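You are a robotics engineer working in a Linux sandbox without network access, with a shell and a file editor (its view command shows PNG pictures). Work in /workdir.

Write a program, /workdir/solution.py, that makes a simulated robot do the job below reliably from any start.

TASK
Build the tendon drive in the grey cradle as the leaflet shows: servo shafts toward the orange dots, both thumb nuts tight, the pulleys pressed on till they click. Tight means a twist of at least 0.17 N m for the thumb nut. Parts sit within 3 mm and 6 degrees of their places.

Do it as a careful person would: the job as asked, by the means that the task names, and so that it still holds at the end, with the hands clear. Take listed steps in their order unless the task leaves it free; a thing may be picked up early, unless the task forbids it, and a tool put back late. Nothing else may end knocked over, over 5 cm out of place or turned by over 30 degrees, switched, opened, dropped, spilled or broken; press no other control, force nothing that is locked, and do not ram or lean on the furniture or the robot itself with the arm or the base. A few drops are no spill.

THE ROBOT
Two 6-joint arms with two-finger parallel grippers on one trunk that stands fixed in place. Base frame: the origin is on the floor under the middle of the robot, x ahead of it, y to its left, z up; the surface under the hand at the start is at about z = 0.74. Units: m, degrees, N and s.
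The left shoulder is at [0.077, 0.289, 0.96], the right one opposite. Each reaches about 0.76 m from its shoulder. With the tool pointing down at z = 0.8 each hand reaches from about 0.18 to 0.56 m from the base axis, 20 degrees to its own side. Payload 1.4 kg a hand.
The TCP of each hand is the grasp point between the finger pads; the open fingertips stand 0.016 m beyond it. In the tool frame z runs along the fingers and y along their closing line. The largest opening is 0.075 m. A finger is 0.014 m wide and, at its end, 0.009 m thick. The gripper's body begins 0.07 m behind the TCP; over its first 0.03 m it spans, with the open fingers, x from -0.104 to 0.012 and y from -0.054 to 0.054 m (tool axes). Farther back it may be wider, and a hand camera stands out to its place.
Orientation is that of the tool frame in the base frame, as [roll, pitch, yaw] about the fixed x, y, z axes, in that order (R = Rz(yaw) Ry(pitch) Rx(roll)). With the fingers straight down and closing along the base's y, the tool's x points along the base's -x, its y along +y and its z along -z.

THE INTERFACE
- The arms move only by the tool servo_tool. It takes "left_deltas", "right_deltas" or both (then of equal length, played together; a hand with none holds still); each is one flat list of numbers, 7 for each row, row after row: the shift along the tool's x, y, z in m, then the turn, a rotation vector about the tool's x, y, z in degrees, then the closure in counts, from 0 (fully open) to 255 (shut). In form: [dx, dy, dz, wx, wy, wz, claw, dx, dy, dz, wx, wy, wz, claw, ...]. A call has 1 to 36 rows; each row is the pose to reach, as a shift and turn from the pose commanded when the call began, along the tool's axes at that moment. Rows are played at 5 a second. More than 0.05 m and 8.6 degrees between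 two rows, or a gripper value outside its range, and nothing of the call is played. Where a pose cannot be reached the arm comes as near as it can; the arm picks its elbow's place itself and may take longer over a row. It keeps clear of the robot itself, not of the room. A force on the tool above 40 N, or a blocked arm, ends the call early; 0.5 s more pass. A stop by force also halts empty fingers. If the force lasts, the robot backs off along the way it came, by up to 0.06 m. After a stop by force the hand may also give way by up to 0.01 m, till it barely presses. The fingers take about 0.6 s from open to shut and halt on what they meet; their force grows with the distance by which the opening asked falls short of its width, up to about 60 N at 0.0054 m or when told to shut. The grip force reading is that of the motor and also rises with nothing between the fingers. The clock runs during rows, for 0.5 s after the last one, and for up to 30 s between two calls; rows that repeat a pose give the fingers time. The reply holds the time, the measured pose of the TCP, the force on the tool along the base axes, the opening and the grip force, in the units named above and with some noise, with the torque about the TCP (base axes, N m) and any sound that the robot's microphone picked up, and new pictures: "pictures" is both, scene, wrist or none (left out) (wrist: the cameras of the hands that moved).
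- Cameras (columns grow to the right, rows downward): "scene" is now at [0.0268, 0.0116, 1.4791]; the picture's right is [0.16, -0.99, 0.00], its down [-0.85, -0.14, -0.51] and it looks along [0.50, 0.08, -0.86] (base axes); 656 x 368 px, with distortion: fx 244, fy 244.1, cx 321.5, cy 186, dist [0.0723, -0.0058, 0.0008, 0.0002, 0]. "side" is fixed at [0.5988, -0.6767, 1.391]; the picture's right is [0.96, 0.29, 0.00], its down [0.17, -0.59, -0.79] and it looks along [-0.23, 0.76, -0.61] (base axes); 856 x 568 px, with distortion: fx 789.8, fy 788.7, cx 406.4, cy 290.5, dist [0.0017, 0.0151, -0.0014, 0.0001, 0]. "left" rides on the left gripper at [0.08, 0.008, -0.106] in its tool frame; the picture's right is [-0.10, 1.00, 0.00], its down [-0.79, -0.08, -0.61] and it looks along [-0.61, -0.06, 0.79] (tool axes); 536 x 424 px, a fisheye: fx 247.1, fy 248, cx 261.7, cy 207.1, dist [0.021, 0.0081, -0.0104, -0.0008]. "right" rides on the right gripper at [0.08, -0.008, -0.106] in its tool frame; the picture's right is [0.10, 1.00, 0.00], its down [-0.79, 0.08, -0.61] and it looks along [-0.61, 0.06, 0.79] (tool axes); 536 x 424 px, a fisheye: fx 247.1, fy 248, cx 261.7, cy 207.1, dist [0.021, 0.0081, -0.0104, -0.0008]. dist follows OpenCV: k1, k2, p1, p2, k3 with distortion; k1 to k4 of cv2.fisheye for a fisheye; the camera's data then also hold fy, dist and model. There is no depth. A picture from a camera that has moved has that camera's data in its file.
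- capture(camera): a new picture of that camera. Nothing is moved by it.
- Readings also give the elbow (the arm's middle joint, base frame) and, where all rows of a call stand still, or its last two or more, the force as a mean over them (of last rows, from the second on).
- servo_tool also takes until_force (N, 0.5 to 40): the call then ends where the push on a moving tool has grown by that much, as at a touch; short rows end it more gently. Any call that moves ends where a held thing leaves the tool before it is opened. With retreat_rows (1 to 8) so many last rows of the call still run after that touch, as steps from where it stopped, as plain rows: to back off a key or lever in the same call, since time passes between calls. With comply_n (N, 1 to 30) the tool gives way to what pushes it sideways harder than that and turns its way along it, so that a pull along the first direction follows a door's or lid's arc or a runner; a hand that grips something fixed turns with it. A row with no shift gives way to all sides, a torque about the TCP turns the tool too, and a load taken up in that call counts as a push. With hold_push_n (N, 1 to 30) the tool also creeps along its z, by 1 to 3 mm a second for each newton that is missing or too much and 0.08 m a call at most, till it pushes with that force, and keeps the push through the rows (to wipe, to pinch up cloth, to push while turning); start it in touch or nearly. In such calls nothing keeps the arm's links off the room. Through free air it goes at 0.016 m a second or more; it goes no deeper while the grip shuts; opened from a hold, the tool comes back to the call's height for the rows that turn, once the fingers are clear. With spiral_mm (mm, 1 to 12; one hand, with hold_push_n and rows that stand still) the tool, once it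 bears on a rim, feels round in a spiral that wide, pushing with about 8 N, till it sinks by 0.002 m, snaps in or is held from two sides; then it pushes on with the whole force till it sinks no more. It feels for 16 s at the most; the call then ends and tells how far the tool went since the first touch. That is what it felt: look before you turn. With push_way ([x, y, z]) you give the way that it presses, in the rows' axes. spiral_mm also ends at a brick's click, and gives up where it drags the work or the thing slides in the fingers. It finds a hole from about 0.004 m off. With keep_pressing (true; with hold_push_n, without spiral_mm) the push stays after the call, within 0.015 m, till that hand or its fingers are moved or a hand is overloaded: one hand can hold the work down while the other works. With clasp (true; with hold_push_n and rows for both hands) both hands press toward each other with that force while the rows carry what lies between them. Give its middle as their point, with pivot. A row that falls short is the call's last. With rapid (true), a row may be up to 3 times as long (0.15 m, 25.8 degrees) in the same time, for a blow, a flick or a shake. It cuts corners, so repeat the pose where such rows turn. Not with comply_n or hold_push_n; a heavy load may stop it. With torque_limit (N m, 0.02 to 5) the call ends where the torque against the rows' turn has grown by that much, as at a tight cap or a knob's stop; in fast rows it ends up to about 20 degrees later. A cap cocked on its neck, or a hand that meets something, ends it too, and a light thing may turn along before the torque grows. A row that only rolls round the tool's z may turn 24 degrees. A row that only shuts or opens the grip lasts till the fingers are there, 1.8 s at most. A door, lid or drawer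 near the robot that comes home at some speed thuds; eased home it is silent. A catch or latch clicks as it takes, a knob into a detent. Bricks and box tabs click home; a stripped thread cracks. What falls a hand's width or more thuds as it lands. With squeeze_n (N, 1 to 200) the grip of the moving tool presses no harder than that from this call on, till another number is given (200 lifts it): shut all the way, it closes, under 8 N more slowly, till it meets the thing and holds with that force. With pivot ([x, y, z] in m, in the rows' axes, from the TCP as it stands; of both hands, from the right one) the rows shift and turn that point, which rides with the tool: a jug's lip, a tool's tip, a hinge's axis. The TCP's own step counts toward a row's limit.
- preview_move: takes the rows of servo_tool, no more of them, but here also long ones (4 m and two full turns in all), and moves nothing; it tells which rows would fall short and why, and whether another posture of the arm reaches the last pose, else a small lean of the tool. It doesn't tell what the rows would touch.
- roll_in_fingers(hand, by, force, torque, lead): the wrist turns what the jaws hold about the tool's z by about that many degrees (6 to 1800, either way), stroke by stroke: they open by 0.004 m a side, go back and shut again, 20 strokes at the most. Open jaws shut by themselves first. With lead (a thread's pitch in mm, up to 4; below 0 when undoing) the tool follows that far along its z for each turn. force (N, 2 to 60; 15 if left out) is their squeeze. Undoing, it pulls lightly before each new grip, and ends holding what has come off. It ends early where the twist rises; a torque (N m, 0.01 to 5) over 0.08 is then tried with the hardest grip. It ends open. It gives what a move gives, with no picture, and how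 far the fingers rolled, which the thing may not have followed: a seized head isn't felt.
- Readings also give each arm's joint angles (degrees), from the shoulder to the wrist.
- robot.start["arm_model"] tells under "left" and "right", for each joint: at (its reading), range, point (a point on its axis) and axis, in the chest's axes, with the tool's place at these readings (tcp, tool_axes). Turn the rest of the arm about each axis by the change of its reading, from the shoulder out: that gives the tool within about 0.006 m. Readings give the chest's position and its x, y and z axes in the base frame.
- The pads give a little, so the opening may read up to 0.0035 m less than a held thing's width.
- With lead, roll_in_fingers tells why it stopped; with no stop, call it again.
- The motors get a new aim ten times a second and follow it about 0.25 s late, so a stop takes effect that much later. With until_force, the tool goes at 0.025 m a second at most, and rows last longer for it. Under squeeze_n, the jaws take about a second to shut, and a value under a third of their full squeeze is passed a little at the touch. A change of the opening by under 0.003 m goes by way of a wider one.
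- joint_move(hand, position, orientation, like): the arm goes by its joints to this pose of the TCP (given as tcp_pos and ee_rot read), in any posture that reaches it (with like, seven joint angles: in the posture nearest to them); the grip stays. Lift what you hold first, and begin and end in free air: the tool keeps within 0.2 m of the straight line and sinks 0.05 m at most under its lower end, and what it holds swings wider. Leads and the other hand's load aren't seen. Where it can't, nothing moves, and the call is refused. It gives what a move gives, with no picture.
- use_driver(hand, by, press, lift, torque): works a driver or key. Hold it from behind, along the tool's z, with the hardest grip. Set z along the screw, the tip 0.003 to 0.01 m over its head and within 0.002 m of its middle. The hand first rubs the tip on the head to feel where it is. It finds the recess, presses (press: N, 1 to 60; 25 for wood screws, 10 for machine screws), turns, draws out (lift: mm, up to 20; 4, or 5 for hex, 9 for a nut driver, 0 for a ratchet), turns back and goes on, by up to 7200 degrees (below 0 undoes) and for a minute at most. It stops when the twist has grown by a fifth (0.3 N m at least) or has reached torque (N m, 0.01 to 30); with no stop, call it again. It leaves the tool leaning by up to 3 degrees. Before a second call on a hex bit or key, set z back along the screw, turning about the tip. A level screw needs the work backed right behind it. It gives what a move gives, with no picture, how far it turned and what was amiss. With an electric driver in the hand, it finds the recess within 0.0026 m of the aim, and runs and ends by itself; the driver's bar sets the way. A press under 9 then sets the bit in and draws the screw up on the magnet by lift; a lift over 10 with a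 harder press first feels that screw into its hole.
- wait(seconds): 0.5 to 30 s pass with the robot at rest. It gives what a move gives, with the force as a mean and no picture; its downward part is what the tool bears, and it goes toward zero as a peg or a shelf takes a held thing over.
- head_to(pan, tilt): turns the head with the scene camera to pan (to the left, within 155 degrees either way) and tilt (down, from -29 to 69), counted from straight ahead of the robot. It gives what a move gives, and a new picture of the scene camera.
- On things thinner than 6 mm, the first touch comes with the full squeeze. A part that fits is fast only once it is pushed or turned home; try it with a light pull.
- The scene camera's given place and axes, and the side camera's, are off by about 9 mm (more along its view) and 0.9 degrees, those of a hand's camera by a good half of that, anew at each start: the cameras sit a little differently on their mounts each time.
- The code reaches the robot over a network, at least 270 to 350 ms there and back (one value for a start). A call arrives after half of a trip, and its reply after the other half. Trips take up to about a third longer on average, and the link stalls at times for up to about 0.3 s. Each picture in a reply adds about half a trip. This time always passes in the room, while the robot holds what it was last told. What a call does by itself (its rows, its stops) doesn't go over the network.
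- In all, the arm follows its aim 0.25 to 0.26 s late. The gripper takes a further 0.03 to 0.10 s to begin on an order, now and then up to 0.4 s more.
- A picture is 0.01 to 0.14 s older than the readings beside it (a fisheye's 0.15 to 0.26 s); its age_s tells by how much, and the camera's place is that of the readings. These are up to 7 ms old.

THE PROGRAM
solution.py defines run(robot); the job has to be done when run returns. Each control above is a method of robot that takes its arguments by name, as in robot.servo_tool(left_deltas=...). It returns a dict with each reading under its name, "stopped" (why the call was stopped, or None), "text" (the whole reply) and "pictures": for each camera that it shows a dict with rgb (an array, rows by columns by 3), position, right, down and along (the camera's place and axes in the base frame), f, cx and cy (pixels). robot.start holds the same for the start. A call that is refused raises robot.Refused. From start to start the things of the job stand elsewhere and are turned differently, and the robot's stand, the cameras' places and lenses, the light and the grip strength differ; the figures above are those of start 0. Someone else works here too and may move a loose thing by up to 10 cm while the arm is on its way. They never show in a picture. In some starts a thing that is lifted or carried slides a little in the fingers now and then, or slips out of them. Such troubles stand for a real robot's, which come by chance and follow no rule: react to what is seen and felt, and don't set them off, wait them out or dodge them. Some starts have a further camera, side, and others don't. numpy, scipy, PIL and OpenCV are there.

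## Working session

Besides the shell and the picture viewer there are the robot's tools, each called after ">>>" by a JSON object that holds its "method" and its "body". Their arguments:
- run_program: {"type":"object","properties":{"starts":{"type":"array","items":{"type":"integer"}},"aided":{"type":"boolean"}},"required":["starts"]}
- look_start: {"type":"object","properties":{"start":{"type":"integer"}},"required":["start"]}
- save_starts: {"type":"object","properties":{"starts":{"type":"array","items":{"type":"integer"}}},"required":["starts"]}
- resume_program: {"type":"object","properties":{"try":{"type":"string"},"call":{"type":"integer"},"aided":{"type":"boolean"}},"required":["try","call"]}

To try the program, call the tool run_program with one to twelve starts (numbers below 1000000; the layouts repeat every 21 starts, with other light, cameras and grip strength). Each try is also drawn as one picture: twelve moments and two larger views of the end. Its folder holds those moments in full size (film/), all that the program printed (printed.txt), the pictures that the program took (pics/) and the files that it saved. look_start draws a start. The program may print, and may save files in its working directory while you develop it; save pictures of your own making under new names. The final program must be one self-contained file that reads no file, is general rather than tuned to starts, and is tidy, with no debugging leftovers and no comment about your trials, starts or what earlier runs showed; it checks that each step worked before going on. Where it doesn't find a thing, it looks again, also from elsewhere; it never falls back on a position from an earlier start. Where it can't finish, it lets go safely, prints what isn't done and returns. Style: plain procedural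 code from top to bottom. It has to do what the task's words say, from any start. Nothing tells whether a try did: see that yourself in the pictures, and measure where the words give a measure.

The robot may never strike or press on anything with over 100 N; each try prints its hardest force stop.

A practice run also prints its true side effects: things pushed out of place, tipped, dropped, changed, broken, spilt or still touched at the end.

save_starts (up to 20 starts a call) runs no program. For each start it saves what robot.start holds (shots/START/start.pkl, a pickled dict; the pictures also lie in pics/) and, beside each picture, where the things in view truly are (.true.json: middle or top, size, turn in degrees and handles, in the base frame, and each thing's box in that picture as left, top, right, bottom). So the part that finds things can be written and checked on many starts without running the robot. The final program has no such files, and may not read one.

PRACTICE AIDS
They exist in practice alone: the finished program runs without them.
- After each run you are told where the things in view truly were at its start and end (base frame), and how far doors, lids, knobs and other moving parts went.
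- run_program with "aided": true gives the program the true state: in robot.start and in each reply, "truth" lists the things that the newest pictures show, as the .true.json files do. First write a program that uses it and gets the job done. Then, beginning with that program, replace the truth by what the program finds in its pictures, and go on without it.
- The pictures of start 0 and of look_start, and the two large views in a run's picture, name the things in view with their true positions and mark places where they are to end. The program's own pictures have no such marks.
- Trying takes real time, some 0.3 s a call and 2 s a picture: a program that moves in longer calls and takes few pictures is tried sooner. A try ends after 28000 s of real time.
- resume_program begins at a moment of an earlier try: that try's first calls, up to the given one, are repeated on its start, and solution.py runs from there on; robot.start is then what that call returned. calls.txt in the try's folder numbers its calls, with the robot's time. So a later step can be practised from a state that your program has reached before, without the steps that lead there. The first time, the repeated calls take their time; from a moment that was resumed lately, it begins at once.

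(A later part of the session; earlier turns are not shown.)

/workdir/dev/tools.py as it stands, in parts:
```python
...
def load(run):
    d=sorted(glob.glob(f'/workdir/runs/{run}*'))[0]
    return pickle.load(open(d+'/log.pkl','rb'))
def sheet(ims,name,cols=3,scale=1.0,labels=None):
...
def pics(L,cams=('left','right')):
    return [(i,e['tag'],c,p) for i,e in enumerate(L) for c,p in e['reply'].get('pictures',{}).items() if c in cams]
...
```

>>> {"method": "run_program", "body": {"starts": [0,6,10,13,17,19], "aided": true}}

```text
start 0: the program ran to its end; ended at 144 s after 61 calls; force stops 0; side effects: none; picture: runs/005_start0/film.png
truly, at the start (base frame, m): servo middle [0.375, 0.268, 0.765], turned 27.0 degrees; servo middle [0.517, -0.002, 0.765], turned -150.0 degrees; servo middle [0.344, -0.042, 0.765], turned -167.0 degrees; clamp plate middle [0.61, 0.054, 0.756], turned -95.0 degrees; thumb nut middle [0.417, -0.233, 0.746], turned -107.0 degrees; thumb nut middle [0.383, -0.167, 0.746], turned -78.0 degrees; tendon pulley middle [0.487, -0.118, 0.747], turned 179.0 degrees; tendon pulley middle [0.591, -0.109, 0.747], turned -72.0 degrees; tendon pulley middle [0.664, -0.085, 0.747], turned -58.0 degrees; plate rest middle [0.61, 0.054, 0.747], turned -95.0 degrees
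truly, at the end (base frame, m): servo middle [0.375, 0.268, 0.765], turned 27.0 degrees; servo middle [0.517, -0.002, 0.765], turned -150.0 degrees; servo middle [0.344, -0.042, 0.765], turned -167.0 degrees; clamp plate middle [0.61, 0.054, 0.756], turned -95.0 degrees; thumb nut middle [0.417, -0.233, 0.746], turned -107.0 degrees; thumb nut middle [0.383, -0.167, 0.746], turned -78.0 degrees; tendon pulley middle [0.487, -0.118, 0.747], turned 179.0 degrees; tendon pulley middle [0.591, -0.109, 0.747], turned -72.0 degrees; tendon pulley middle [0.664, -0.085, 0.747], turned -58.0 degrees; folded orange t-shirt middle [0.466, -0.537, 0.792], turned -90.0 degrees; folded orange t-shirt middle [0.467, -0.542, 0.771], turned -89.0 degrees
3  1.3] [ 0.16 -0.43  0.47 -0.51  0.07  0.17] F [-2.3, -0.6, 0.3] T [-0.01, -0.03, -0.02] gap 0.0747 0.0 None 
degauss right t 108.9 real 4.7 err [-0.5  0.8 -0.5] [ 0.17  0.04  0.04 -0.1   0.13 -0.04] F [-2.8, -2.6, 0.2] T [0.01, 0.03, 0.09] gap 0.0747 0.1 None 
lead1 right t 111.0 real 1.7 err [-1.6 -1.7 -5.4] [ 0.04  0.59  0.18  0.04  0.2  -0.02] F [-1.2, -0.2, -0.5] T [-0.03, -0.02, -0.03] gap 0.0747 0.0 None 
fast right t 114.1 real 2.9 err [0.6 0.3 1.7] [ 0.   -0.15 -0.13  0.09  0.09  0.16] F [7.3, 5.7, 0.4] T [-0.13, 0.09, 0.05] gap 0.0747 0.0 None 
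from-1 right t 116.5 real 2.8 err [-0.8 -1.2 -2.9] [-0.24  0.31  0.11  0.03 -0.57 -0.16] F [2.3, 1.9, -0.3] T [0.0, 0.02, 0.03] gap 0.0747 0.2 None 
again right t 117.8 real 0.9 err [-0.8 -1.2 -2.9] [-0.24  0.31  0.11  0.03 -0.57 -0.16] F [2.6, 1.6, -0.2] T [0.02, 0.01, 0.02] gap 0.0747 0.0 None 
degauss right t 122.0 real 5.2 err [ 0.7 -0.4  0.2] [-0.12 -0.16  0.24 -0.29 -0.1  -0.06] F [6.4, 6.7, 0.8] T [-0.04, 0.08, -0.02] gap 0.0747 0.0 None 
lead-1 right t 124.0 real 1.6 err [2.3 1.3 5.4] [-0.16 -0.71  0.06 -0.37 -0.29 -0.04] F [1.2, 0.6, 1.2] T [-0.01, -0.02, -0.01] gap 0.0747 0.1 None 
fast right t 126.8 real 2.0 err [-0.  -0.6 -1.3] [-0.1   0.14  0.04 -0.01 -0.11  0.12] F [-4.6, -4.6, -1.0] T [0.03, -0.05, -0.03] gap 0.0747 0.0 None 
again right t 133.7 real 0.9 err [-0.3  0.2 -1.2] [ 0.02  0.13  0.05 -0.08 -0.04  0.13] F [0.7, 0.4, -0.7] T [0.0, 0.03, -0.02] gap 0.0747 0.0 None 
down4 right t 134.8 real 0.7 err [0.1 0.3 0.8] [-0.03 -0.11  0.01 -0.02 -0.14  0.04] F [-0.7, 0.0, 1.3] T [-0.01, 0.0, -0.01] gap 0.0747 0.0 None 
down8 right t 135.8 real 0.7 err [0.2 0.6 2.7] [ 0.01 -0.37  0.04  0.01 -0.06  0.15] F [0.4, 0.4, 0.9] T [0.02, 0.03, -0.02] gap 0.0747 0.0 None 
down12 right t 136.9 real 0.8 err [ 1.1 -0.1  3.6] [-0.13 -0.53  0.11 -0.07 -0.11 -0.02] F [4.4, 4.2, 1.3] T [-0.04, 0.06, -0.04] gap 0.0747 0.1 None 
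down16 right t 137.9 real 0.6 err [1.2 1.3 4.5] [-0.01 -0.35 -0.41  0.3  -0.08  0.11] F [0.3, 0.1, 0.5] T [-0.04, 0.03, -0.02] gap 0.0747 0.0 None 
down20 right t 139.0 real 0.7 err [0.6 1.3 3.9] [ 0.04 -0.43 -0.12  0.09 -0.09  0.05] F [-0.9, -1.2, 1.2] T [-0.08, 0.07, 0.01] gap 0.0747 0.0 None 
up right t 140.8 real 0.9 err [ 0.3  0.3 -5.2] [-0.13  0.44  0.45 -0.57 -0.39 -0.26] F [0.3, 0.1, -1.3] T [0.03, -0.04, 0.07] gap 0.0747 0.1 None 
park right t 144.2 real 1.8 err [ 1.7 -0.2  0. ] [ 0.03  0.15 -0.01 -0.34  0.11  0.03] F [1.1, 0.7, 0.9] T [-0.02, -0.02, -0.01] gap 0.0747 0.0 None

start 6: the program crashed; ended at 93 s after 40 calls; force stops 0; side effects: none; picture: runs/005_start6/film.png
truly, at the start (base frame, m): servo middle [0.399, 0.368, 0.765], turned 11.0 degrees; servo middle [0.307, 0.319, 0.765], turned 135.0 degrees; servo middle [0.293, 0.233, 0.765], turned 122.0 degrees; clamp plate middle [0.563, 0.197, 0.756], turned -59.0 degrees; thumb nut middle [0.312, -0.043, 0.746], turned 44.0 degrees; thumb nut middle [0.607, -0.086, 0.746], turned 130.0 degrees; tendon pulley middle [0.317, 0.017, 0.747], turned 169.0 degrees; tendon pulley middle [0.583, 0.053, 0.747], turned -4.0 degrees; tendon pulley middle [0.455, -0.047, 0.747], turned 16.0 degrees; folded orange t-shirt middle [0.416, -0.387, 0.792], turned -90.0 degrees; folded orange t-shirt middle [0.417, -0.392, 0.771], turned -89.0 degrees; folded orange t-shirt middle [0.416, -0.386, 0.75], turned -91.0 degrees; plate rest middle [0.563, 0.197, 0.747], turned -59.0 degrees
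truly, at the end (base frame, m): servo middle [0.399, 0.368, 0.765], turned 11.0 degrees; servo middle [0.307, 0.319, 0.765], turned 135.0 degrees; servo middle [0.293, 0.233, 0.765], turned 122.0 degrees; clamp plate middle [0.563, 0.197, 0.756], turned -59.0 degrees; thumb nut middle [0.312, -0.043, 0.746], turned 44.0 degrees; thumb nut middle [0.607, -0.086, 0.746], turned 130.0 degrees; tendon pulley middle [0.317, 0.017, 0.747], turned 169.0 degrees; tendon pulley middle [0.583, 0.053, 0.747], turned -4.0 degrees; tendon pulley middle [0.455, -0.047, 0.747], turned 16.0 degrees; plate rest middle [0.563, 0.197, 0.747], turned -59.0 degrees; leaflet middle [0.775, 0.165, 0.873], turned -81.0 degrees
.64  0.51  0.12  0.12] F [2.7, -0.7, 1.9] T [0.03, 0.14, -0.03] gap 0.0751 0.1 None 
up left t 76.6 real 1.9 err [ 0.2  0.1 -1.9] [-0.12  0.51 -0.16  0.12 -0.19 -0.15] F [0.8, 0.3, -1.3] T [-0.04, 0.0, -0.03] gap 0.0751 0.1 None 
park left t 78.8 real 1.7 err [ 1.8  1.4 -0.6] [-0.2   0.39 -0.05 -0.25  0.22 -0.18] F [1.1, -0.1, 0.5] T [0.05, -0.06, -0.04] gap 0.0751 0.0 None 
view0 right t 83.3 real 4.2 err [0.4 0.3 2.7] [-0.01  0.82 -2.22  1.3  -0.04 -0.14] F [-0.2, -1.5, -1.1] T [0.0, 0.02, 0.01] gap 0.0751 0.0 None 
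view1 right skipped [54. 76. 14. 80. 90.  0.]
view2 right skipped [ 58.  79.  14. 103.  88. -81.]
view3 right skipped [ 55.  77.  14.  90.  90. -44.]
view4 right skipped [ 50.  79.  14. 103.  92.  81.]
view5 right skipped [55. 76. 14. 87. 94. 46.]
view6 right t 85.3 real 2.7 err [ 0.  -0.3 -4.4] [ 0.    0.56 -0.13 -0.03  0.16  0.38] F [1.2, 2.5, -1.1] T [0.01, -0.02, -0.04] gap 0.0751 0.0 None 
view7 right t 87.4 real 2.8 err [-0.4 -3.  -5.5] [-0.21  0.35  0.66 -0.51 -0.06  0.04] F [2.7, 4.4, 0.0] T [-0.06, 0.05, -0.09] gap 0.0751 0.0 None 
view8 right t 89.8 real 3.4 err [ 1.1 -0.7  2.3] [-0.06 -1.13  1.64 -1.02  0.24 -0.06] F [1.3, 0.3, 1.0] T [0.03, -0.04, 0.0] gap 0.0751 0.1 None 
view9 right t 92.6 real 2.9 err [2.2 0.5 0.5] [-0.25  0.15 -0.46 -0.09 -0.34 -0.36] F [0.0, 0.0, -0.1] T [0.01, 0.0, 0.05] gap 0.0751 0.0 None 
view10 right skipped [55. 78. 14. 83. 98. 54.]
mid right skipped [ 56.  75.  14.  82. 102.  55.]
Traceback (most recent call last):
  File "solution.py", line 207, in run
    play(robot, h, [pose_at(h, q + sg * k * np.array([1, -1, 1, -1, 1, 1])) for k in (2, 3, 3, 2, 1, 0, 0, 0)], "from%d" % sg, pictures="wrist")
    ~~~~^^^^^^^^^^^^^^^^^^^^^^^^^^^^^^^^^^^^^^^^^^^^^^^^^^^^^^^^^^^^^^^^^^^^^^^^^^^^^^^^^^^^^^^^^^^^^^^^^^^^^^^^^^^^^^^^^^^^^^^^^^^^^^^^^^^^^^^^
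  File "solution.py", line 146, in play
    r = call(robot, "servo_tool", tag, **{hand + "_deltas": [float(v) for v in rows]}, **kw)
  File "solution.py", line 117, in call
    r = getattr(robot, name)(**kw)
Refused: row 1 steps farther than a row can; nothing moved

start 10: the program crashed; ended at 88 s after 37 calls; force stops 0; side effects: none; picture: runs/005_start10/film.png
truly, at the start (base frame, m): servo middle [0.46, 0.329, 0.765], turned -139.0 degrees; servo middle [0.357, 0.152, 0.765], turned -27.0 degrees; servo middle [0.309, 0.193, 0.765], turned 177.0 degrees; clamp plate middle [0.548, 0.145, 0.756], turned -105.0 degrees; thumb nut middle [0.502, -0.007, 0.746], turned 112.0 degrees; thumb nut middle [0.385, -0.078, 0.746], turned -138.0 degrees; tendon pulley middle [0.406, -0.135, 0.747], turned 80.0 degrees; tendon pulley middle [0.374, 0.245, 0.747], turned -167.0 degrees; tendon pulley middle [0.342, 0.032, 0.747], turned 4.0 degrees; plate rest middle [0.548, 0.145, 0.747], turned -105.0 degrees; folded orange t-shirt middle [0.466, -0.387, 0.792], turned -90.0 degrees; folded orange t-shirt middle [0.466, -0.392, 0.771], turned -89.0 degrees
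truly, at the end (base frame, m): servo middle [0.46, 0.329, 0.765], turned -139.0 degrees; servo middle [0.357, 0.152, 0.765], turned -27.0 degrees; servo middle [0.309, 0.193, 0.765], turned 177.0 degrees; clamp plate middle [0.548, 0.145, 0.756], turned -105.0 degrees; thumb nut middle [0.502, -0.007, 0.746], turned 112.0 degrees; thumb nut middle [0.385, -0.078, 0.746], turned -138.0 degrees; tendon pulley middle [0.406, -0.135, 0.747], turned 80.0 degrees; tendon pulley middle [0.374, 0.245, 0.747], turned -167.0 degrees; tendon pulley middle [0.342, 0.032, 0.747], turned 4.0 degrees; plate rest middle [0.548, 0.145, 0.747], turned -105.0 degrees; leaflet middle [0.78, 0.243, 0.873], turned -80.0 degrees
0.53 -0.02  0.49  0.13 -0.02] F [-1.2, 0.4, 1.4] T [0.03, 0.05, 0.0] gap 0.0751 0.1 None 
down16 left t 75.1 real 0.9 err [0.4 0.7 3.2] [-0.04 -0.41 -0.16  0.42  0.16 -0.06] F [-0.2, -0.4, 1.7] T [0.05, 0.05, 0.02] gap 0.0751 0.0 None 
down20 left t 76.1 real 1.2 err [ 0.3 -0.1  2.8] [ 0.05 -0.27 -0.3   0.5   0.12 -0.05] F [-0.2, 0.6, 1.8] T [0.02, 0.05, -0.01] gap 0.0751 0.0 None 
up left t 78.0 real 1.6 err [-1.3  0.1 -3.2] [ 0.01  0.25  0.38 -0.16 -0.18 -0.23] F [-3.2, 2.6, -2.0] T [-0.01, 0.05, -0.06] gap 0.0751 0.1 None 
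park left t 80.4 real 1.9 err [1.6 0.1 2.9] [ 0.07  0.22 -0.71  0.09  0.13  0.07] F [1.6, 0.0, 0.7] T [0.01, -0.03, 0.03] gap 0.0751 0.0 None 
view0 right skipped [50. 67. 14. 84. 90.  0.]
view1 right skipped [50. 77. 14. 79. 90.  0.]
view2 right skipped [ 54.  79.  14. 102.  88. -82.]
view3 right skipped [ 51.  77.  14.  89.  90. -44.]
view4 right skipped [ 46.  79.  14. 102.  92.  82.]
view5 right skipped [51. 76. 14. 86. 94. 46.]
view6 right t 85.7 real 5.5 err [-0.4  0.5  3.1] [ 0.05 -0.43  0.21 -0.08 -0.    0.14] F [5.5, 5.9, 0.0] T [-0.06, 0.07, 0.0] gap 0.0749 0.1 None 
view7 right t 87.7 real 2.7 err [-0.6  0.3 -3.8] [ 0.12  0.6  -0.25  0.15  0.22  0.26] F [2.4, 1.3, 0.5] T [-0.02, 0.0, -0.01] gap 0.0749 0.1 None 
view8 right skipped [43. 76. 14. 77. 64. -1.]
view9 right skipped [ 58.  76.  14.  77. 116.   1.]
view10 right skipped [51. 78. 14. 82. 98. 50.]
mid right skipped [ 52.  76.  14.  81. 102.  51.]
Traceback (most recent call last):
  File "solution.py", line 207, in run
    play(robot, h, [pose_at(h, q + sg * k * np.array([1, -1, 1, -1, 1, 1])) for k in (2, 3, 3, 2, 1, 0, 0, 0)], "from%d" % sg, pictures="wrist")
    ~~~~^^^^^^^^^^^^^^^^^^^^^^^^^^^^^^^^^^^^^^^^^^^^^^^^^^^^^^^^^^^^^^^^^^^^^^^^^^^^^^^^^^^^^^^^^^^^^^^^^^^^^^^^^^^^^^^^^^^^^^^^^^^^^^^^^^^^^^^^
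  File "solution.py", line 146, in play
    r = call(robot, "servo_tool", tag, **{hand + "_deltas": [float(v) for v in rows]}, **kw)
  File "solution.py", line 117, in call
    r = getattr(robot, name)(**kw)
Refused: row 1 steps farther than a row can; nothing moved

start 13: the program ran to its end; ended at 153 s after 63 calls; force stops 0; side effects: none; picture: runs/005_start13/film.png
truly, at the start (base frame, m): servo middle [0.572, 0.128, 0.765], turned 153.0 degrees; servo middle [0.492, 0.204, 0.765], turned -37.0 degrees; servo middle [0.29, 0.012, 0.765], turned 103.0 degrees; clamp plate middle [0.501, 0.052, 0.756], turned -88.0 degrees; thumb nut middle [0.286, -0.176, 0.746], turned -29.0 degrees; thumb nut middle [0.335, -0.148, 0.746], turned -166.0 degrees; tendon pulley middle [0.415, -0.208, 0.747], turned -69.0 degrees; tendon pulley middle [0.325, 0.179, 0.747], turned 150.0 degrees; tendon pulley middle [0.369, -0.099, 0.747], turned -3.0 degrees; plate rest middle [0.501, 0.052, 0.747], turned -88.0 degrees; folded orange t-shirt middle [0.416, -0.487, 0.792], turned -90.0 degrees; folded orange t-shirt middle [0.416, -0.492, 0.771], turned -89.0 degrees; folded orange t-shirt middle [0.416, -0.487, 0.75], turned -91.0 degrees
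truly, at the end (base frame, m): servo middle [0.572, 0.128, 0.765], turned 153.0 degrees; servo middle [0.492, 0.204, 0.765], turned -37.0 degrees; servo middle [0.29, 0.012, 0.765], turned 103.0 degrees; clamp plate middle [0.501, 0.052, 0.756], turned -88.0 degrees; thumb nut middle [0.286, -0.176, 0.746], turned -29.0 degrees; thumb nut middle [0.335, -0.148, 0.746], turned -166.0 degrees; tendon pulley middle [0.415, -0.208, 0.747], turned -69.0 degrees; tendon pulley middle [0.325, 0.179, 0.747], turned 150.0 degrees; tendon pulley middle [0.369, -0.099, 0.747], turned -3.0 degrees; folded orange t-shirt middle [0.416, -0.487, 0.792], turned -90.0 degrees; folded orange t-shirt middle [0.416, -0.492, 0.771], turned -89.0 degrees; folded orange t-shirt middle [0.416, -0.487, 0.75], turned -91.0 degrees
al 0.9 err [ 1.7 -0.1  2.5] [-0.04 -0.58  0.47 -0.54  0.37  0.12] F [-1.9, -1.8, -0.6] T [0.02, -0.06, -0.03] gap 0.0752 0.0 None 
degauss right t 116.9 real 4.5 err [ 0.2 -1.  -1.4] [-0.13  0.13  0.1  -0.06 -0.12 -0.19] F [-6.6, -7.2, -1.5] T [0.04, -0.16, 0.02] gap 0.0752 0.1 None 
lead1 right t 119.0 real 1.8 err [-3.3 -1.7 -4.9] [0.24 0.46 0.3  0.24 0.2  0.04] F [-1.4, -3.5, 0.2] T [-0.03, 0.02, 0.07] gap 0.0752 0.1 None 
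fast right t 121.9 real 2.7 err [-0.2 -0.1 -0.5] [ 0.08  0.22 -0.27  0.3   0.21  0.13] F [-2.0, -1.5, 0.1] T [0.01, -0.01, -0.02] gap 0.0752 0.1 None 
from-1 right t 124.3 real 3.4 err [ 0.3 -1.  -3.8] [-0.29  0.78 -0.52  0.4  -0.49 -0.05] F [1.3, 0.6, -0.3] T [0.0, 0.02, 0.03] gap 0.0752 0.1 None 
again right t 125.5 real 0.8 err [ 0.3 -1.  -3.7] [-0.29  0.77 -0.53  0.42 -0.49 -0.05] F [1.4, 1.8, 0.4] T [0.02, 0.0, 0.0] gap 0.0752 0.1 None 
degauss right t 129.8 real 3.6 err [0.1 1.4 0.5] [ 0.16  0.1  -0.29  0.02  0.12 -0.17] F [-5.2, -7.6, 0.0] T [0.1, 0.0, 0.07] gap 0.0752 0.1 None 
lead-1 right t 131.8 real 1.5 err [0.5 0.4 2.2] [-0.06 -0.12 -0.29  0.25 -0.14 -0.09] F [-1.3, -4.0, 0.0] T [0.03, 0.04, 0.03] gap 0.0752 0.0 None 
fast right t 134.6 real 1.7 err [1.6 0.9 1.5] [-0.1   0.27 -0.82  0.45 -0.08 -0.11] F [5.7, 6.9, 0.6] T [-0.08, 0.01, -0.06] gap 0.0752 0.1 None 
again right t 141.5 real 0.8 err [1.4 0.6 0.8] [-0.08  0.3  -0.7   0.39 -0.01 -0.08] F [0.0, -1.6, 0.0] T [-0.03, 0.04, 0.02] gap 0.0752 0.0 None 
down4 right t 142.5 real 0.8 err [1.5 0.4 2.5] [-0.1   0.03 -0.63  0.45  0.01 -0.03] F [1.5, 0.4, 0.6] T [-0.02, 0.02, -0.02] gap 0.0752 0.1 None 
down8 right t 143.6 real 0.9 err [2.1 1.5 3.5] [-0.09  0.19 -1.13  0.71 -0.08 -0.14] F [0.5, 0.5, 0.8] T [-0.02, 0.01, -0.01] gap 0.0752 0.1 None 
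down12 right t 144.6 real 0.8 err [1.4 0.6 3.2] [-0.11  0.06 -0.84  0.69 -0.09 -0.12] F [0.7, -0.4, 0.9] T [-0.02, 0.03, 0.04] gap 0.0752 0.0 None 
down16 right t 145.7 real 0.9 err [0.5 1.1 3.6] [ 0.05 -0.09 -0.67  0.63  0.02  0.02] F [1.6, 0.7, 2.5] T [-0.09, 0.09, 0.05] gap 0.0752 0.1 None 
down20 right t 146.8 real 0.6 err [ 1.5 -0.1  3.8] [-0.17 -0.26 -0.43  0.45 -0.07 -0.11] F [4.9, 6.4, 0.3] T [-0.08, 0.08, -0.02] gap 0.0752 0.0 None 
up right t 148.7 real 0.8 err [-0.4 -2.6 -3.5] [-0.28 -0.04  0.85 -0.28 -0.35 -0.36] F [0.3, 0.2, -1.8] T [0.03, 0.04, 0.08] gap 0.0752 0.0 None 
park right t 152.6 real 1.7 err [ 2.4  0.5 -1.1] [ 0.52  0.28  0.18 -0.56  0.52  0.47] F [0.7, 2.4, 1.1] T [-0.01, -0.01, -0.04] gap 0.0752 0.2 None

start 17: the program crashed; ended at 99 s after 40 calls; force stops 0; side effects: none; picture: runs/005_start17/film.png
truly, at the start (base frame, m): servo middle [0.526, 0.297, 0.765], turned 122.0 degrees; servo middle [0.37, 0.26, 0.765], turned 122.0 degrees; servo middle [0.647, 0.245, 0.765], turned -43.0 degrees; clamp plate middle [0.62, 0.046, 0.756], turned -114.0 degrees; thumb nut middle [0.363, -0.106, 0.746], turned -63.0 degrees; thumb nut middle [0.513, -0.01, 0.746], turned 174.0 degrees; tendon pulley middle [0.351, -0.055, 0.747], turned 80.0 degrees; tendon pulley middle [0.528, -0.094, 0.747], turned 78.0 degrees; tendon pulley middle [0.558, -0.148, 0.747], turned 26.0 degrees; plate rest middle [0.62, 0.046, 0.747], turned -114.0 degrees; folded orange t-shirt middle [0.466, -0.437, 0.792], turned -90.0 degrees; folded orange t-shirt middle [0.466, -0.442, 0.771], turned -89.0 degrees; folded orange t-shirt middle [0.466, -0.437, 0.75], turned -91.0 degrees
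truly, at the end (base frame, m): servo middle [0.526, 0.297, 0.765], turned 122.0 degrees; servo middle [0.37, 0.26, 0.765], turned 122.0 degrees; servo middle [0.647, 0.245, 0.765], turned -43.0 degrees; clamp plate middle [0.62, 0.046, 0.756], turned -114.0 degrees; thumb nut middle [0.363, -0.106, 0.746], turned -63.0 degrees; thumb nut middle [0.513, -0.01, 0.746], turned 174.0 degrees; tendon pulley middle [0.351, -0.055, 0.747], turned 80.0 degrees; tendon pulley middle [0.528, -0.094, 0.747], turned 78.0 degrees; tendon pulley middle [0.558, -0.148, 0.747], turned 26.0 degrees; plate rest middle [0.62, 0.046, 0.747], turned -114.0 degrees; leaflet middle [0.83, 0.219, 0.873], turned -97.0 degrees
.23  0.17 -0.06  0.04] F [0.7, -0.2, 0.9] T [0.06, 0.04, 0.02] gap 0.0748 0.1 None 
up left t 81.5 real 1.7 err [ 0.1 -1.5 -4.6] [ 0.01  0.7   0.06 -0.31 -0.43 -0.13] F [0.2, 0.0, -0.3] T [-0.04, 0.01, 0.0] gap 0.0748 0.0 None 
park left t 84.4 real 2.8 err [-1.2  1.9  1.4] [-0.33 -0.2  -0.24  0.33  0.18 -0.48] F [1.6, -0.8, 1.7] T [0.04, -0.01, 0.02] gap 0.0748 0.1 None 
view0 right t 88.7 real 5.4 err [1.3 0.7 3.6] [-0.05  0.88 -2.48  1.4   0.03  0.11] F [-1.6, -1.5, 0.0] T [-0.03, 0.04, -0.02] gap 0.075 0.0 None 
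view1 right skipped [47. 76. 14. 80. 90.  0.]
view2 right skipped [ 51.  78.  14. 103.  88. -81.]
view3 right skipped [ 48.  76.  14.  90.  90. -44.]
view4 right skipped [ 43.  78.  14. 103.  92.  81.]
view5 right skipped [48. 76. 14. 87. 94. 46.]
view6 right t 90.9 real 3.2 err [ 1.7  1.3 -3.4] [ 0.01  1.06 -1.23  0.57  0.21  0.15] F [3.0, 2.2, -0.8] T [-0.03, -0.02, -0.02] gap 0.075 0.0 None 
view7 right t 93.0 real 3.0 err [ 4.2  2.3 -5.9] [-0.11  1.66 -1.08 -0.28  0.24  0.05] F [1.1, 2.0, -0.6] T [-0.03, -0.02, -0.03] gap 0.075 0.0 None 
view8 right t 95.5 real 3.4 err [1.9 1.7 1.7] [ 0.11  0.35 -1.14  0.29  0.39  0.14] F [2.0, 2.1, 0.5] T [-0.03, 0.01, 0.03] gap 0.075 0.0 None 
view9 right t 98.5 real 3.3 err [ 0.4  0.1 -1.1] [-0.03  0.52 -0.75  0.4  -0.02 -0.21] F [1.3, 1.7, -0.2] T [-0.05, 0.02, 0.05] gap 0.075 0.1 None 
view10 right skipped [47. 77. 14. 82. 97. 47.]
mid right skipped [ 48.  75.  14.  81. 101.  47.]
Traceback (most recent call last):
  File "solution.py", line 207, in run
    play(robot, h, [pose_at(h, q + sg * k * np.array([1, -1, 1, -1, 1, 1])) for k in (2, 3, 3, 2, 1, 0, 0, 0)], "from%d" % sg, pictures="wrist")
    ~~~~^^^^^^^^^^^^^^^^^^^^^^^^^^^^^^^^^^^^^^^^^^^^^^^^^^^^^^^^^^^^^^^^^^^^^^^^^^^^^^^^^^^^^^^^^^^^^^^^^^^^^^^^^^^^^^^^^^^^^^^^^^^^^^^^^^^^^^^^
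  File "solution.py", line 146, in play
    r = call(robot, "servo_tool", tag, **{hand + "_deltas": [float(v) for v in rows]}, **kw)
  File "solution.py", line 117, in call
    r = getattr(robot, name)(**kw)
Refused: row 1 steps farther than a row can; nothing moved

start 19: the program ran to its end; ended at 152 s after 63 calls; force stops 0; side effects: none; picture: runs/005_start19/film.png
truly, at the start (base frame, m): servo middle [0.507, 0.191, 0.765], turned 44.0 degrees; servo middle [0.338, 0.238, 0.765], turned -28.0 degrees; servo middle [0.484, 0.259, 0.765], turned -110.0 degrees; clamp plate middle [0.502, -0.072, 0.756], turned -88.0 degrees; thumb nut middle [0.336, -0.09, 0.746], turned 32.0 degrees; thumb nut middle [0.49, 0.111, 0.746], turned -60.0 degrees; tendon pulley middle [0.308, 0.169, 0.747], turned 9.0 degrees; tendon pulley middle [0.403, -0.146, 0.747], turned -13.0 degrees; tendon pulley middle [0.276, 0.043, 0.747], turned 111.0 degrees; plate rest middle [0.502, -0.072, 0.747], turned -88.0 degrees
truly, at the end (base frame, m): servo middle [0.507, 0.191, 0.765], turned 44.0 degrees; servo middle [0.338, 0.238, 0.765], turned -28.0 degrees; servo middle [0.484, 0.259, 0.765], turned -110.0 degrees; clamp plate middle [0.502, -0.072, 0.756], turned -88.0 degrees; thumb nut middle [0.336, -0.09, 0.746], turned 32.0 degrees; thumb nut middle [0.49, 0.111, 0.746], turned -60.0 degrees; tendon pulley middle [0.308, 0.169, 0.747], turned 9.0 degrees; tendon pulley middle [0.403, -0.146, 0.747], turned -13.0 degrees; tendon pulley middle [0.276, 0.043, 0.747], turned 111.0 degrees; folded orange t-shirt middle [0.416, -0.487, 0.792], turned -90.0 degrees; folded orange t-shirt middle [0.416, -0.492, 0.771], turned -89.0 degrees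; folded orange t-shirt middle [0.416, -0.487, 0.75], turned -91.0 degrees
1  1.5] [ 0.14 -0.55  0.63 -0.41  0.38  0.36] F [-1.9, -2.4, 0.5] T [0.0, -0.03, -0.02] gap 0.0748 0.1 None 
degauss right t 116.6 real 4.1 err [ 0.4  0.1 -0.7] [ 0.03 -0.    0.17 -0.26  0.19  0.2 ] F [1.2, 1.1, 0.5] T [-0.04, 0.01, -0.02] gap 0.0748 0.1 None 
lead1 right t 118.6 real 1.4 err [-0.5 -1.3 -2.5] [0.03 0.28 0.07 0.13 0.28 0.22] F [6.0, 8.9, 0.8] T [-0.14, 0.01, -0.03] gap 0.0748 0.0 None 
fast right t 121.4 real 2.0 err [-0.1 -0.1  0.7] [ 0.05  0.09 -0.32  0.4   0.14  0.08] F [-4.4, -6.1, -0.9] T [0.01, -0.02, -0.02] gap 0.0748 0.0 None 
from-1 right t 123.9 real 2.6 err [-1.  -1.9 -4. ] [-0.17  0.63 -0.21  0.41 -0.33 -0.29] F [1.1, 0.7, -0.3] T [-0.01, 0.03, 0.06] gap 0.0748 0.1 None 
again right t 125.1 real 1.1 err [-1.  -1.9 -4. ] [-0.17  0.63 -0.21  0.41 -0.33 -0.29] F [1.2, 1.7, -0.6] T [0.0, 0.03, 0.03] gap 0.0748 0.0 None 
degauss right t 129.4 real 3.6 err [-0.8  1.2  0.1] [ 0.17  0.1  -0.2   0.13  0.03  0.17] F [-0.9, -1.7, 1.3] T [-0.04, 0.04, 0.03] gap 0.0748 0.1 None 
lead-1 right t 131.4 real 1.9 err [3.4 0.8 3.6] [-0.33 -0.23 -0.39 -0.1  -0.23 -0.07] F [-3.6, -4.3, -0.3] T [0.01, 0.02, -0.05] gap 0.0748 0.1 None 
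fast right t 134.2 real 2.0 err [-0.9 -0.6 -1.6] [ 0.05  0.35 -0.26  0.41  0.04  0.04] F [-1.2, -1.1, -1.3] T [0.03, -0.02, -0.02] gap 0.0748 0.1 None 
again right t 141.0 real 0.9 err [-0.5 -0.5 -1.5] [ 0.04  0.36 -0.29  0.37  0.11  0.03] F [-0.1, -1.4, -1.7] T [0.01, -0.01, -0.04] gap 0.0748 0.0 None 
down4 right t 142.2 real 0.6 err [1.2 0.1 2.4] [-0.05  0.09 -0.72  0.65  0.15  0.05] F [7.3, 8.4, -0.3] T [-0.02, 0.12, 0.05] gap 0.0748 0.1 None 
down8 right t 143.2 real 0.6 err [1.  0.4 3.1] [-0.06 -0.09 -0.56  0.51  0.02  0.02] F [5.7, 7.9, 0.5] T [-0.04, 0.07, 0.01] gap 0.0748 0.2 None 
down12 right t 144.2 real 0.6 err [1.1 1.1 4.1] [ 0.02 -0.08 -0.81  0.7   0.1   0.08] F [-0.6, 0.0, 0.2] T [-0.04, 0.0, 0.01] gap 0.0748 0.0 None 
down16 right t 145.3 real 0.8 err [0.4 0.6 3.8] [ 0.02 -0.21 -0.52  0.6   0.03  0.09] F [-0.6, 0.2, 1.9] T [-0.02, -0.01, 0.03] gap 0.0748 0.1 None 
down20 right t 146.3 real 0.7 err [ 1.1 -0.4  2. ] [-0.13 -0.03 -0.42  0.46  0.01  0.07] F [-3.9, -3.8, -0.6] T [-0.02, -0.04, -0.06] gap 0.0748 0.1 None 
up right t 148.1 real 1.4 err [ 1.6  0.1 -3.1] [-0.27  0.98 -0.94  0.51 -0.33 -0.24] F [6.5, 9.0, 1.7] T [-0.03, 0.07, 0.07] gap 0.0748 0.1 None 
park right t 152.0 real 1.9 err [0.9 0.8 1.3] [ 0.64  0.21 -0.39  0.08  0.57  0.58] F [0.7, 3.4, 3.1] T [-0.08, 0.11, -0.11] gap 0.0748 0.0 None
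```

```bash
ls /workdir/runs
```

```text
003_start8
004_start0
005_start0
005_start10
005_start13
005_start17
005_start19
005_start6
```

```bash
cd /workdir; for s in 0 6 10; do sed -n '/^mid left/,/^up left/p' runs/005_start$s/printed.txt | cut -c1-150; echo; done
```

```text
mid left t 32.4 real 1.2 err [-0.6  0.8 -2.7] [-0.17  0.52 -0.32  0.35 -0.44 -0.26] F [1.7, -1.4, -0.2] T [0.01, 0.02, -0.05] gap 0.075 0.1 None 
from1 left t 34.8 real 3.4 err [ 1.2 -1.   3. ] [ 0.14 -0.4   0.04 -0.23  0.39  0.03] F [-1.3, 0.5, 0.0] T [-0.01, -0.05, 0.02] gap 0.075 0.1 None 
again left t 36.0 real 1.0 err [ 1.2 -1.   3. ] [ 0.14 -0.4   0.04 -0.23  0.39  0.03] F [-1.9, 1.5, -0.7] T [0.03, -0.03, 0.04] gap 0.075 0.0 None 
degauss left t 40.2 real 5.1 err [-1.7 -0.3 -1.8] [ 0.17 -0.03  0.47 -0.32 -0.01 -0.11] F [-6.4, 7.7, -1.0] T [-0.12, -0.07, -0.03] gap 0.075 0.0 None
lead1 left t 42.2 real 1.9 err [-2.1  1.8 -4.4] [0.07 0.43 0.23 0.18 0.22 0.11] F [0.6, -1.4, -0.9] T [0.02, -0.01, 0.0] gap 0.075 0.1 None 
fast left t 45.1 real 2.5 err [-0.4  0.8 -1. ] [ 0.02  0.27 -0.27  0.39  0.17 -0.01] F [-4.3, 4.7, -0.8] T [-0.01, -0.05, -0.02] gap 0.075 0.0 None 
from-1 left t 47.5 real 3.2 err [-0.7  1.4 -2.9] [-0.16  0.4  -0.06  0.2  -0.29 -0.26] F [-1.9, 1.9, -0.6] T [-0.04, 0.04, -0.04] gap 0.075 0.0 None 
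again left t 48.6 real 1.1 err [-0.8  1.3 -2.7] [-0.17  0.32  0.03  0.12 -0.37 -0.28] F [1.2, -1.7, -0.4] T [0.01, 0.05, -0.03] gap 0.075 0.0 None 
degauss left t 52.9 real 4.6 err [0.5 0.1 0.2] [ 0.    0.06 -0.15  0.09  0.16  0.1 ] F [-0.7, -0.1, -0.4] T [0.0, 0.05, 0.01] gap 0.075 0.0 None 
lead-1 left t 54.9 real 1.5 err [ 1.3 -1.3  4.5] [-0.05 -0.65  0.14 -0.33 -0.22 -0.09] F [1.3, 0.5, 0.9] T [0.01, 0.01, -0.03] gap 0.075 0.0 None 
fast left t 57.9 real 2.9 err [-0.3 -1.3  1.1] [ 0.15  0.09 -0.41  0.31 -0.01 -0.05] F [7.2, -6.2, 0.4] T [0.07, 0.09, -0.07] gap 0.075 0.1 None 
again left t 64.7 real 1.3 err [ 0.6 -0.3  0.8] [-0.02  0.26 -0.65  0.51 -0.01 -0.09] F [-1.3, 0.2, 0.2] T [0.0, 0.04, 0.02] gap 0.075 0.1 None 
down4 left t 65.7 real 0.9 err [ 0.4 -0.2  2.5] [-0.01 -0.04 -0.52  0.55 -0.   -0.01] F [0.2, 0.4, 0.5] T [0.01, 0.05, -0.05] gap 0.075 0.0 None 
down8 left t 66.8 real 1.1 err [ 0.8 -0.5  3.7] [-0.02 -0.28 -0.35  0.34 -0.03 -0.07] F [1.9, -1.1, 1.6] T [0.06, 0.03, -0.02] gap 0.075 0.0 None 
down12 left t 67.8 real 1.0 err [ 1.1 -0.3  3.5] [-0.06 -0.11 -0.61  0.57 -0.03 -0.09] F [0.6, -0.4, 0.9] T [0.05, 0.02, -0.01] gap 0.075 0.2 None 
down16 left t 68.9 real 1.0 err [ 0.7 -0.2  3.4] [-0.04 -0.21 -0.43  0.48 -0.02 -0.06] F [-0.5, 0.4, 0.5] T [0.0, 0.04, 0.01] gap 0.075 0.0 None 
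down20 left t 69.9 real 1.0 err [-0.3 -1.2  3.3] [ 0.13 -0.23 -0.36  0.45 -0.01  0.01] F [0.0, -0.2, -0.1] T [0.01, -0.01, -0.08] gap 0.075 0.0 None 
up left t 71.7 real 1.8 err [ 1.2  0.6 -4. ] [-0.26  0.73 -0.3   0.09 -0.34 -0.36] F [1.0, 0.8, 1.6] T [0.03, 0.11, -0.08] gap 0.075 0.0 None 

mid left t 37.4 real 1.1 err [-0.8 -1.5 -3. ] [ 0.07  0.66 -0.16 -0.07 -0.49 -0.18] F [-0.6, 1.1, -1.3] T [-0.04, -0.07, 0.0] gap 0.0751 0.1 None 
from1 left t 39.8 real 2.8 err [ 0.7  0.1 -0.6] [ 0.11 -0.04  0.23 -0.46  0.38  0.08] F [-2.3, -0.6, 0.5] T [0.03, 0.0, 0.05] gap 0.0751 0.0 None 
again left t 41.0 real 0.7 err [ 0.7  0.1 -0.6] [ 0.11 -0.04  0.23 -0.46  0.38  0.08] F [-2.7, 0.6, -0.1] T [0.02, -0.01, 0.04] gap 0.0751 0.0 None 
degauss left t 45.3 real 3.8 err [ 0.4 -0.7 -0.5] [ 0.08  0.01  0.13 -0.33  0.06  0.25] F [1.6, -0.4, -0.5] T [-0.04, 0.0, 0.04] gap 0.0751 0.0 None 
lead1 left t 47.3 real 1.4 err [-2.3  1.6 -2.6] [-0.03  0.3   0.21  0.19  0.07 -0.05] F [-4.5, 2.4, -0.9] T [-0.03, -0.04, -0.03] gap 0.0751 0.0 None 
fast left t 50.1 real 1.7 err [ 0.4  0.9 -2.7] [-0.19  0.52 -0.04 -0.16 -0.04  0.05] F [-4.7, 1.6, 0.8] T [0.01, -0.05, 0.07] gap 0.0751 0.1 None 
from-1 left t 52.6 real 2.6 err [ 0.8  0.3 -2.2] [-0.33  0.7  -0.41  0.13 -0.53 -0.36] F [1.5, -1.1, -0.1] T [-0.03, 0.03, -0.01] gap 0.0751 0.1 None 
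again left t 53.7 real 0.9 err [ 0.8  0.3 -2.2] [-0.33  0.7  -0.41  0.13 -0.53 -0.36] F [2.7, -0.1, -0.8] T [0.01, 0.03, -0.01] gap 0.0751 0.1 None 
degauss left t 58.0 real 4.7 err [1.  0.  0.7] [-0.12  0.07 -0.27  0.17 -0.07  0.08] F [-4.5, 1.8, 0.5] T [0.02, -0.15, 0.1] gap 0.0751 0.1 None 
lead-1 left t 59.9 real 1.3 err [ 1.7 -1.5  3.3] [ 0.01 -0.33 -0.35  0.15 -0.19 -0.05] F [0.4, -0.1, 1.2] T [-0.04, 0.01, -0.06] gap 0.0751 0.0 None 
fast left t 62.8 real 2.2 err [-1.6  0.6 -0.6] [ 0.07 -0.23  0.46 -0.17  0.13  0.17] F [-0.6, 1.1, 0.6] T [-0.04, -0.03, 0.03] gap 0.0751 0.0 None 
again left t 69.6 real 0.9 err [-1.5  0.6 -0.6] [ 0.07 -0.21  0.44 -0.16  0.13  0.17] F [-1.4, 1.0, 0.2] T [0.01, -0.01, 0.02] gap 0.0751 0.1 None 
down4 left t 70.6 real 0.7 err [-0.7  0.6  0.7] [-0.02 -0.14 -0.    0.29  0.07  0.1 ] F [-2.3, 0.7, 1.3] T [0.04, 0.01, 0.05] gap 0.0751 0.1 None 
down8 left t 71.7 real 0.8 err [1.3 0.5 1.2] [-0.15 -0.02 -0.28  0.21  0.05  0.04] F [-3.4, 1.1, 1.3] T [0.03, 0.13, 0.02] gap 0.0751 0.0 None 
down12 left t 72.7 real 0.9 err [ 1.4 -0.2  0.8] [-0.05  0.1  -0.34  0.16  0.05  0.04] F [-1.0, -0.1, 1.2] T [-0.01, 0.04, 0.0] gap 0.0751 0.1 None 
down16 left t 73.7 real 0.7 err [0.7 0.3 1.9] [-0.07 -0.19 -0.23  0.33  0.05  0.01] F [-0.1, 0.3, 1.2] T [0.02, 0.06, 0.01] gap 0.0751 0.1 None 
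down20 left t 74.8 real 0.7 err [ 1.3 -1.1  1.4] [ 0.11  0.18 -0.64  0.51  0.12  0.12] F [2.7, -0.7, 1.9] T [0.03, 0.14, -0.03] gap 0.0751 0.1 None 
up left t 76.6 real 1.9 err [ 0.2  0.1 -1.9] [-0.12  0.51 -0.16  0.12 -0.19 -0.15] F [0.8, 0.3, -1.3] T [-0.04, 0.0, -0.03] gap 0.0751 0.1 None 

mid left t 38.7 real 1.3 err [ 0.1 -0.3 -2.2] [-0.11  0.47 -0.19  0.   -0.36 -0.08] F [3.1, -1.1, -0.1] T [-0.04, 0.03, -0.03] gap 0.0751 0.1 None 
from1 left t 41.1 real 2.9 err [0.5 0.7 1.7] [-0.02 -0.38  0.18 -0.12  0.26  0.05] F [-3.8, 1.2, -1.2] T [0.02, -0.09, 0.1] gap 0.0751 0.1 None 
again left t 42.3 real 0.7 err [0.5 0.5 1.7] [ 0.07 -0.41  0.22 -0.19  0.42  0.13] F [-0.9, 0.6, 0.1] T [0.05, -0.03, 0.05] gap 0.0751 0.1 None 
degauss left t 46.6 real 4.2 err [ 0.6 -0.1  0.8] [-0.   -0.03 -0.15  0.08  0.04 -0.01] F [1.0, -1.2, 0.0] T [0.01, -0.02, -0.01] gap 0.0751 0.1 None 
lead1 left t 48.6 real 1.4 err [-2.6  0.8 -3.4] [0.12 0.45 0.11 0.28 0.18 0.  ] F [6.2, -3.2, -2.4] T [0.12, 0.04, 0.09] gap 0.0751 0.0 None 
fast left t 51.4 real 2.3 err [-0.1 -1.   1.2] [ 0.15  0.13 -0.51  0.59 -0.02 -0.13] F [-2.3, 1.0, -0.2] T [-0.01, -0.05, -0.03] gap 0.0751 0.1 None 
from-1 left t 53.8 real 3.0 err [-0.1 -0.2 -1.5] [-0.15  0.52 -0.44  0.39 -0.47 -0.2 ] F [2.9, -0.8, 0.6] T [-0.03, 0.07, -0.01] gap 0.0751 0.0 None 
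again left t 55.0 real 0.9 err [-0.1 -0.2 -1.5] [-0.15  0.52 -0.44  0.39 -0.47 -0.2 ] F [2.4, -1.9, 0.1] T [-0.03, 0.04, -0.04] gap 0.0751 0.0 None 
degauss left t 59.3 real 4.2 err [-0.5  0.1 -0.5] [ 0.06  0.16 -0.14  0.25  0.12  0.08] F [2.4, -1.2, 0.9] T [0.02, 0.08, 0.04] gap 0.0751 0.1 None 
lead-1 left t 61.3 real 1.6 err [2.5 0.2 3.4] [-0.17 -0.48 -0.05 -0.27 -0.11 -0.44] F [1.2, 0.1, 1.3] T [0.0, -0.01, 0.0] gap 0.0751 0.0 None 
fast left t 64.1 real 2.3 err [ 0.3  0.8 -1.3] [-0.06  0.24 -0.06 -0.02  0.13 -0.05] F [-1.7, 0.7, -1.2] T [-0.06, -0.1, 0.0] gap 0.0751 0.0 None 
again left t 71.0 real 1.2 err [ 0.2  0.7 -1.3] [-0.05  0.23 -0.04 -0.03  0.14 -0.03] F [1.0, 0.2, -1.6] T [-0.03, -0.03, 0.01] gap 0.0751 0.0 None 
down4 left t 72.0 real 0.7 err [0.7 1.  1.7] [-0.12 -0.15 -0.19  0.27  0.1  -0.12] F [-1.6, 0.3, 0.3] T [0.02, 0.08, 0.04] gap 0.0751 0.0 None 
down8 left t 73.0 real 0.9 err [0.  0.6 2.8] [-0.03 -0.35 -0.16  0.46  0.12 -0.03] F [-0.4, 0.5, 1.8] T [0.01, 0.02, 0.01] gap 0.0751 0.0 None 
down12 left t 74.1 real 0.8 err [-0.6  0.8  3.3] [-0.02 -0.53 -0.02  0.49  0.13 -0.02] F [-1.2, 0.4, 1.4] T [0.03, 0.05, 0.0] gap 0.0751 0.1 None 
down16 left t 75.1 real 0.9 err [0.4 0.7 3.2] [-0.04 -0.41 -0.16  0.42  0.16 -0.06] F [-0.2, -0.4, 1.7] T [0.05, 0.05, 0.02] gap 0.0751 0.0 None 
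down20 left t 76.1 real 1.2 err [ 0.3 -0.1  2.8] [ 0.05 -0.27 -0.3   0.5   0.12 -0.05] F [-0.2, 0.6, 1.8] T [0.02, 0.05, -0.01] gap 0.0751 0.0 None 
up left t 78.0 real 1.6 err [-1.3  0.1 -3.2] [ 0.01  0.25  0.38 -0.16 -0.18 -0.23] F [-3.2, 2.6, -2.0] T [-0.01, 0.05, -0.06] gap 0.0751 0.1 None 
```

```bash
cd /workdir; cat > tmp/t10.py <<'EOF'
import sys;sys.path.insert(0,'/workdir/dev')
from bundle import *
ims=[];lab=[]
for s in (0,6,10,13,17,19):
    L=load(f'005_start{s}' if s else '005_start0')
    P=pics(L,('scene',));ims.append(P[1][3]['rgb'][60:300,150:510]);lab.append(s)
sheet(ims,'a',3,1.6,lab)
ims=[];lab=[]
for s in (0,6,10,13,17,19):
    L=load(f'005_start{s}' if s else '005_start0')
    P=pics(L,('left',))
    for k in (2,3): ims.append(P[k][3]['rgb']);lab.append((s,P[k][1]))
sheet(ims,'b',4,0.85,lab)
EOF
python3 tmp/t10.py
```

```text
(no output)
```

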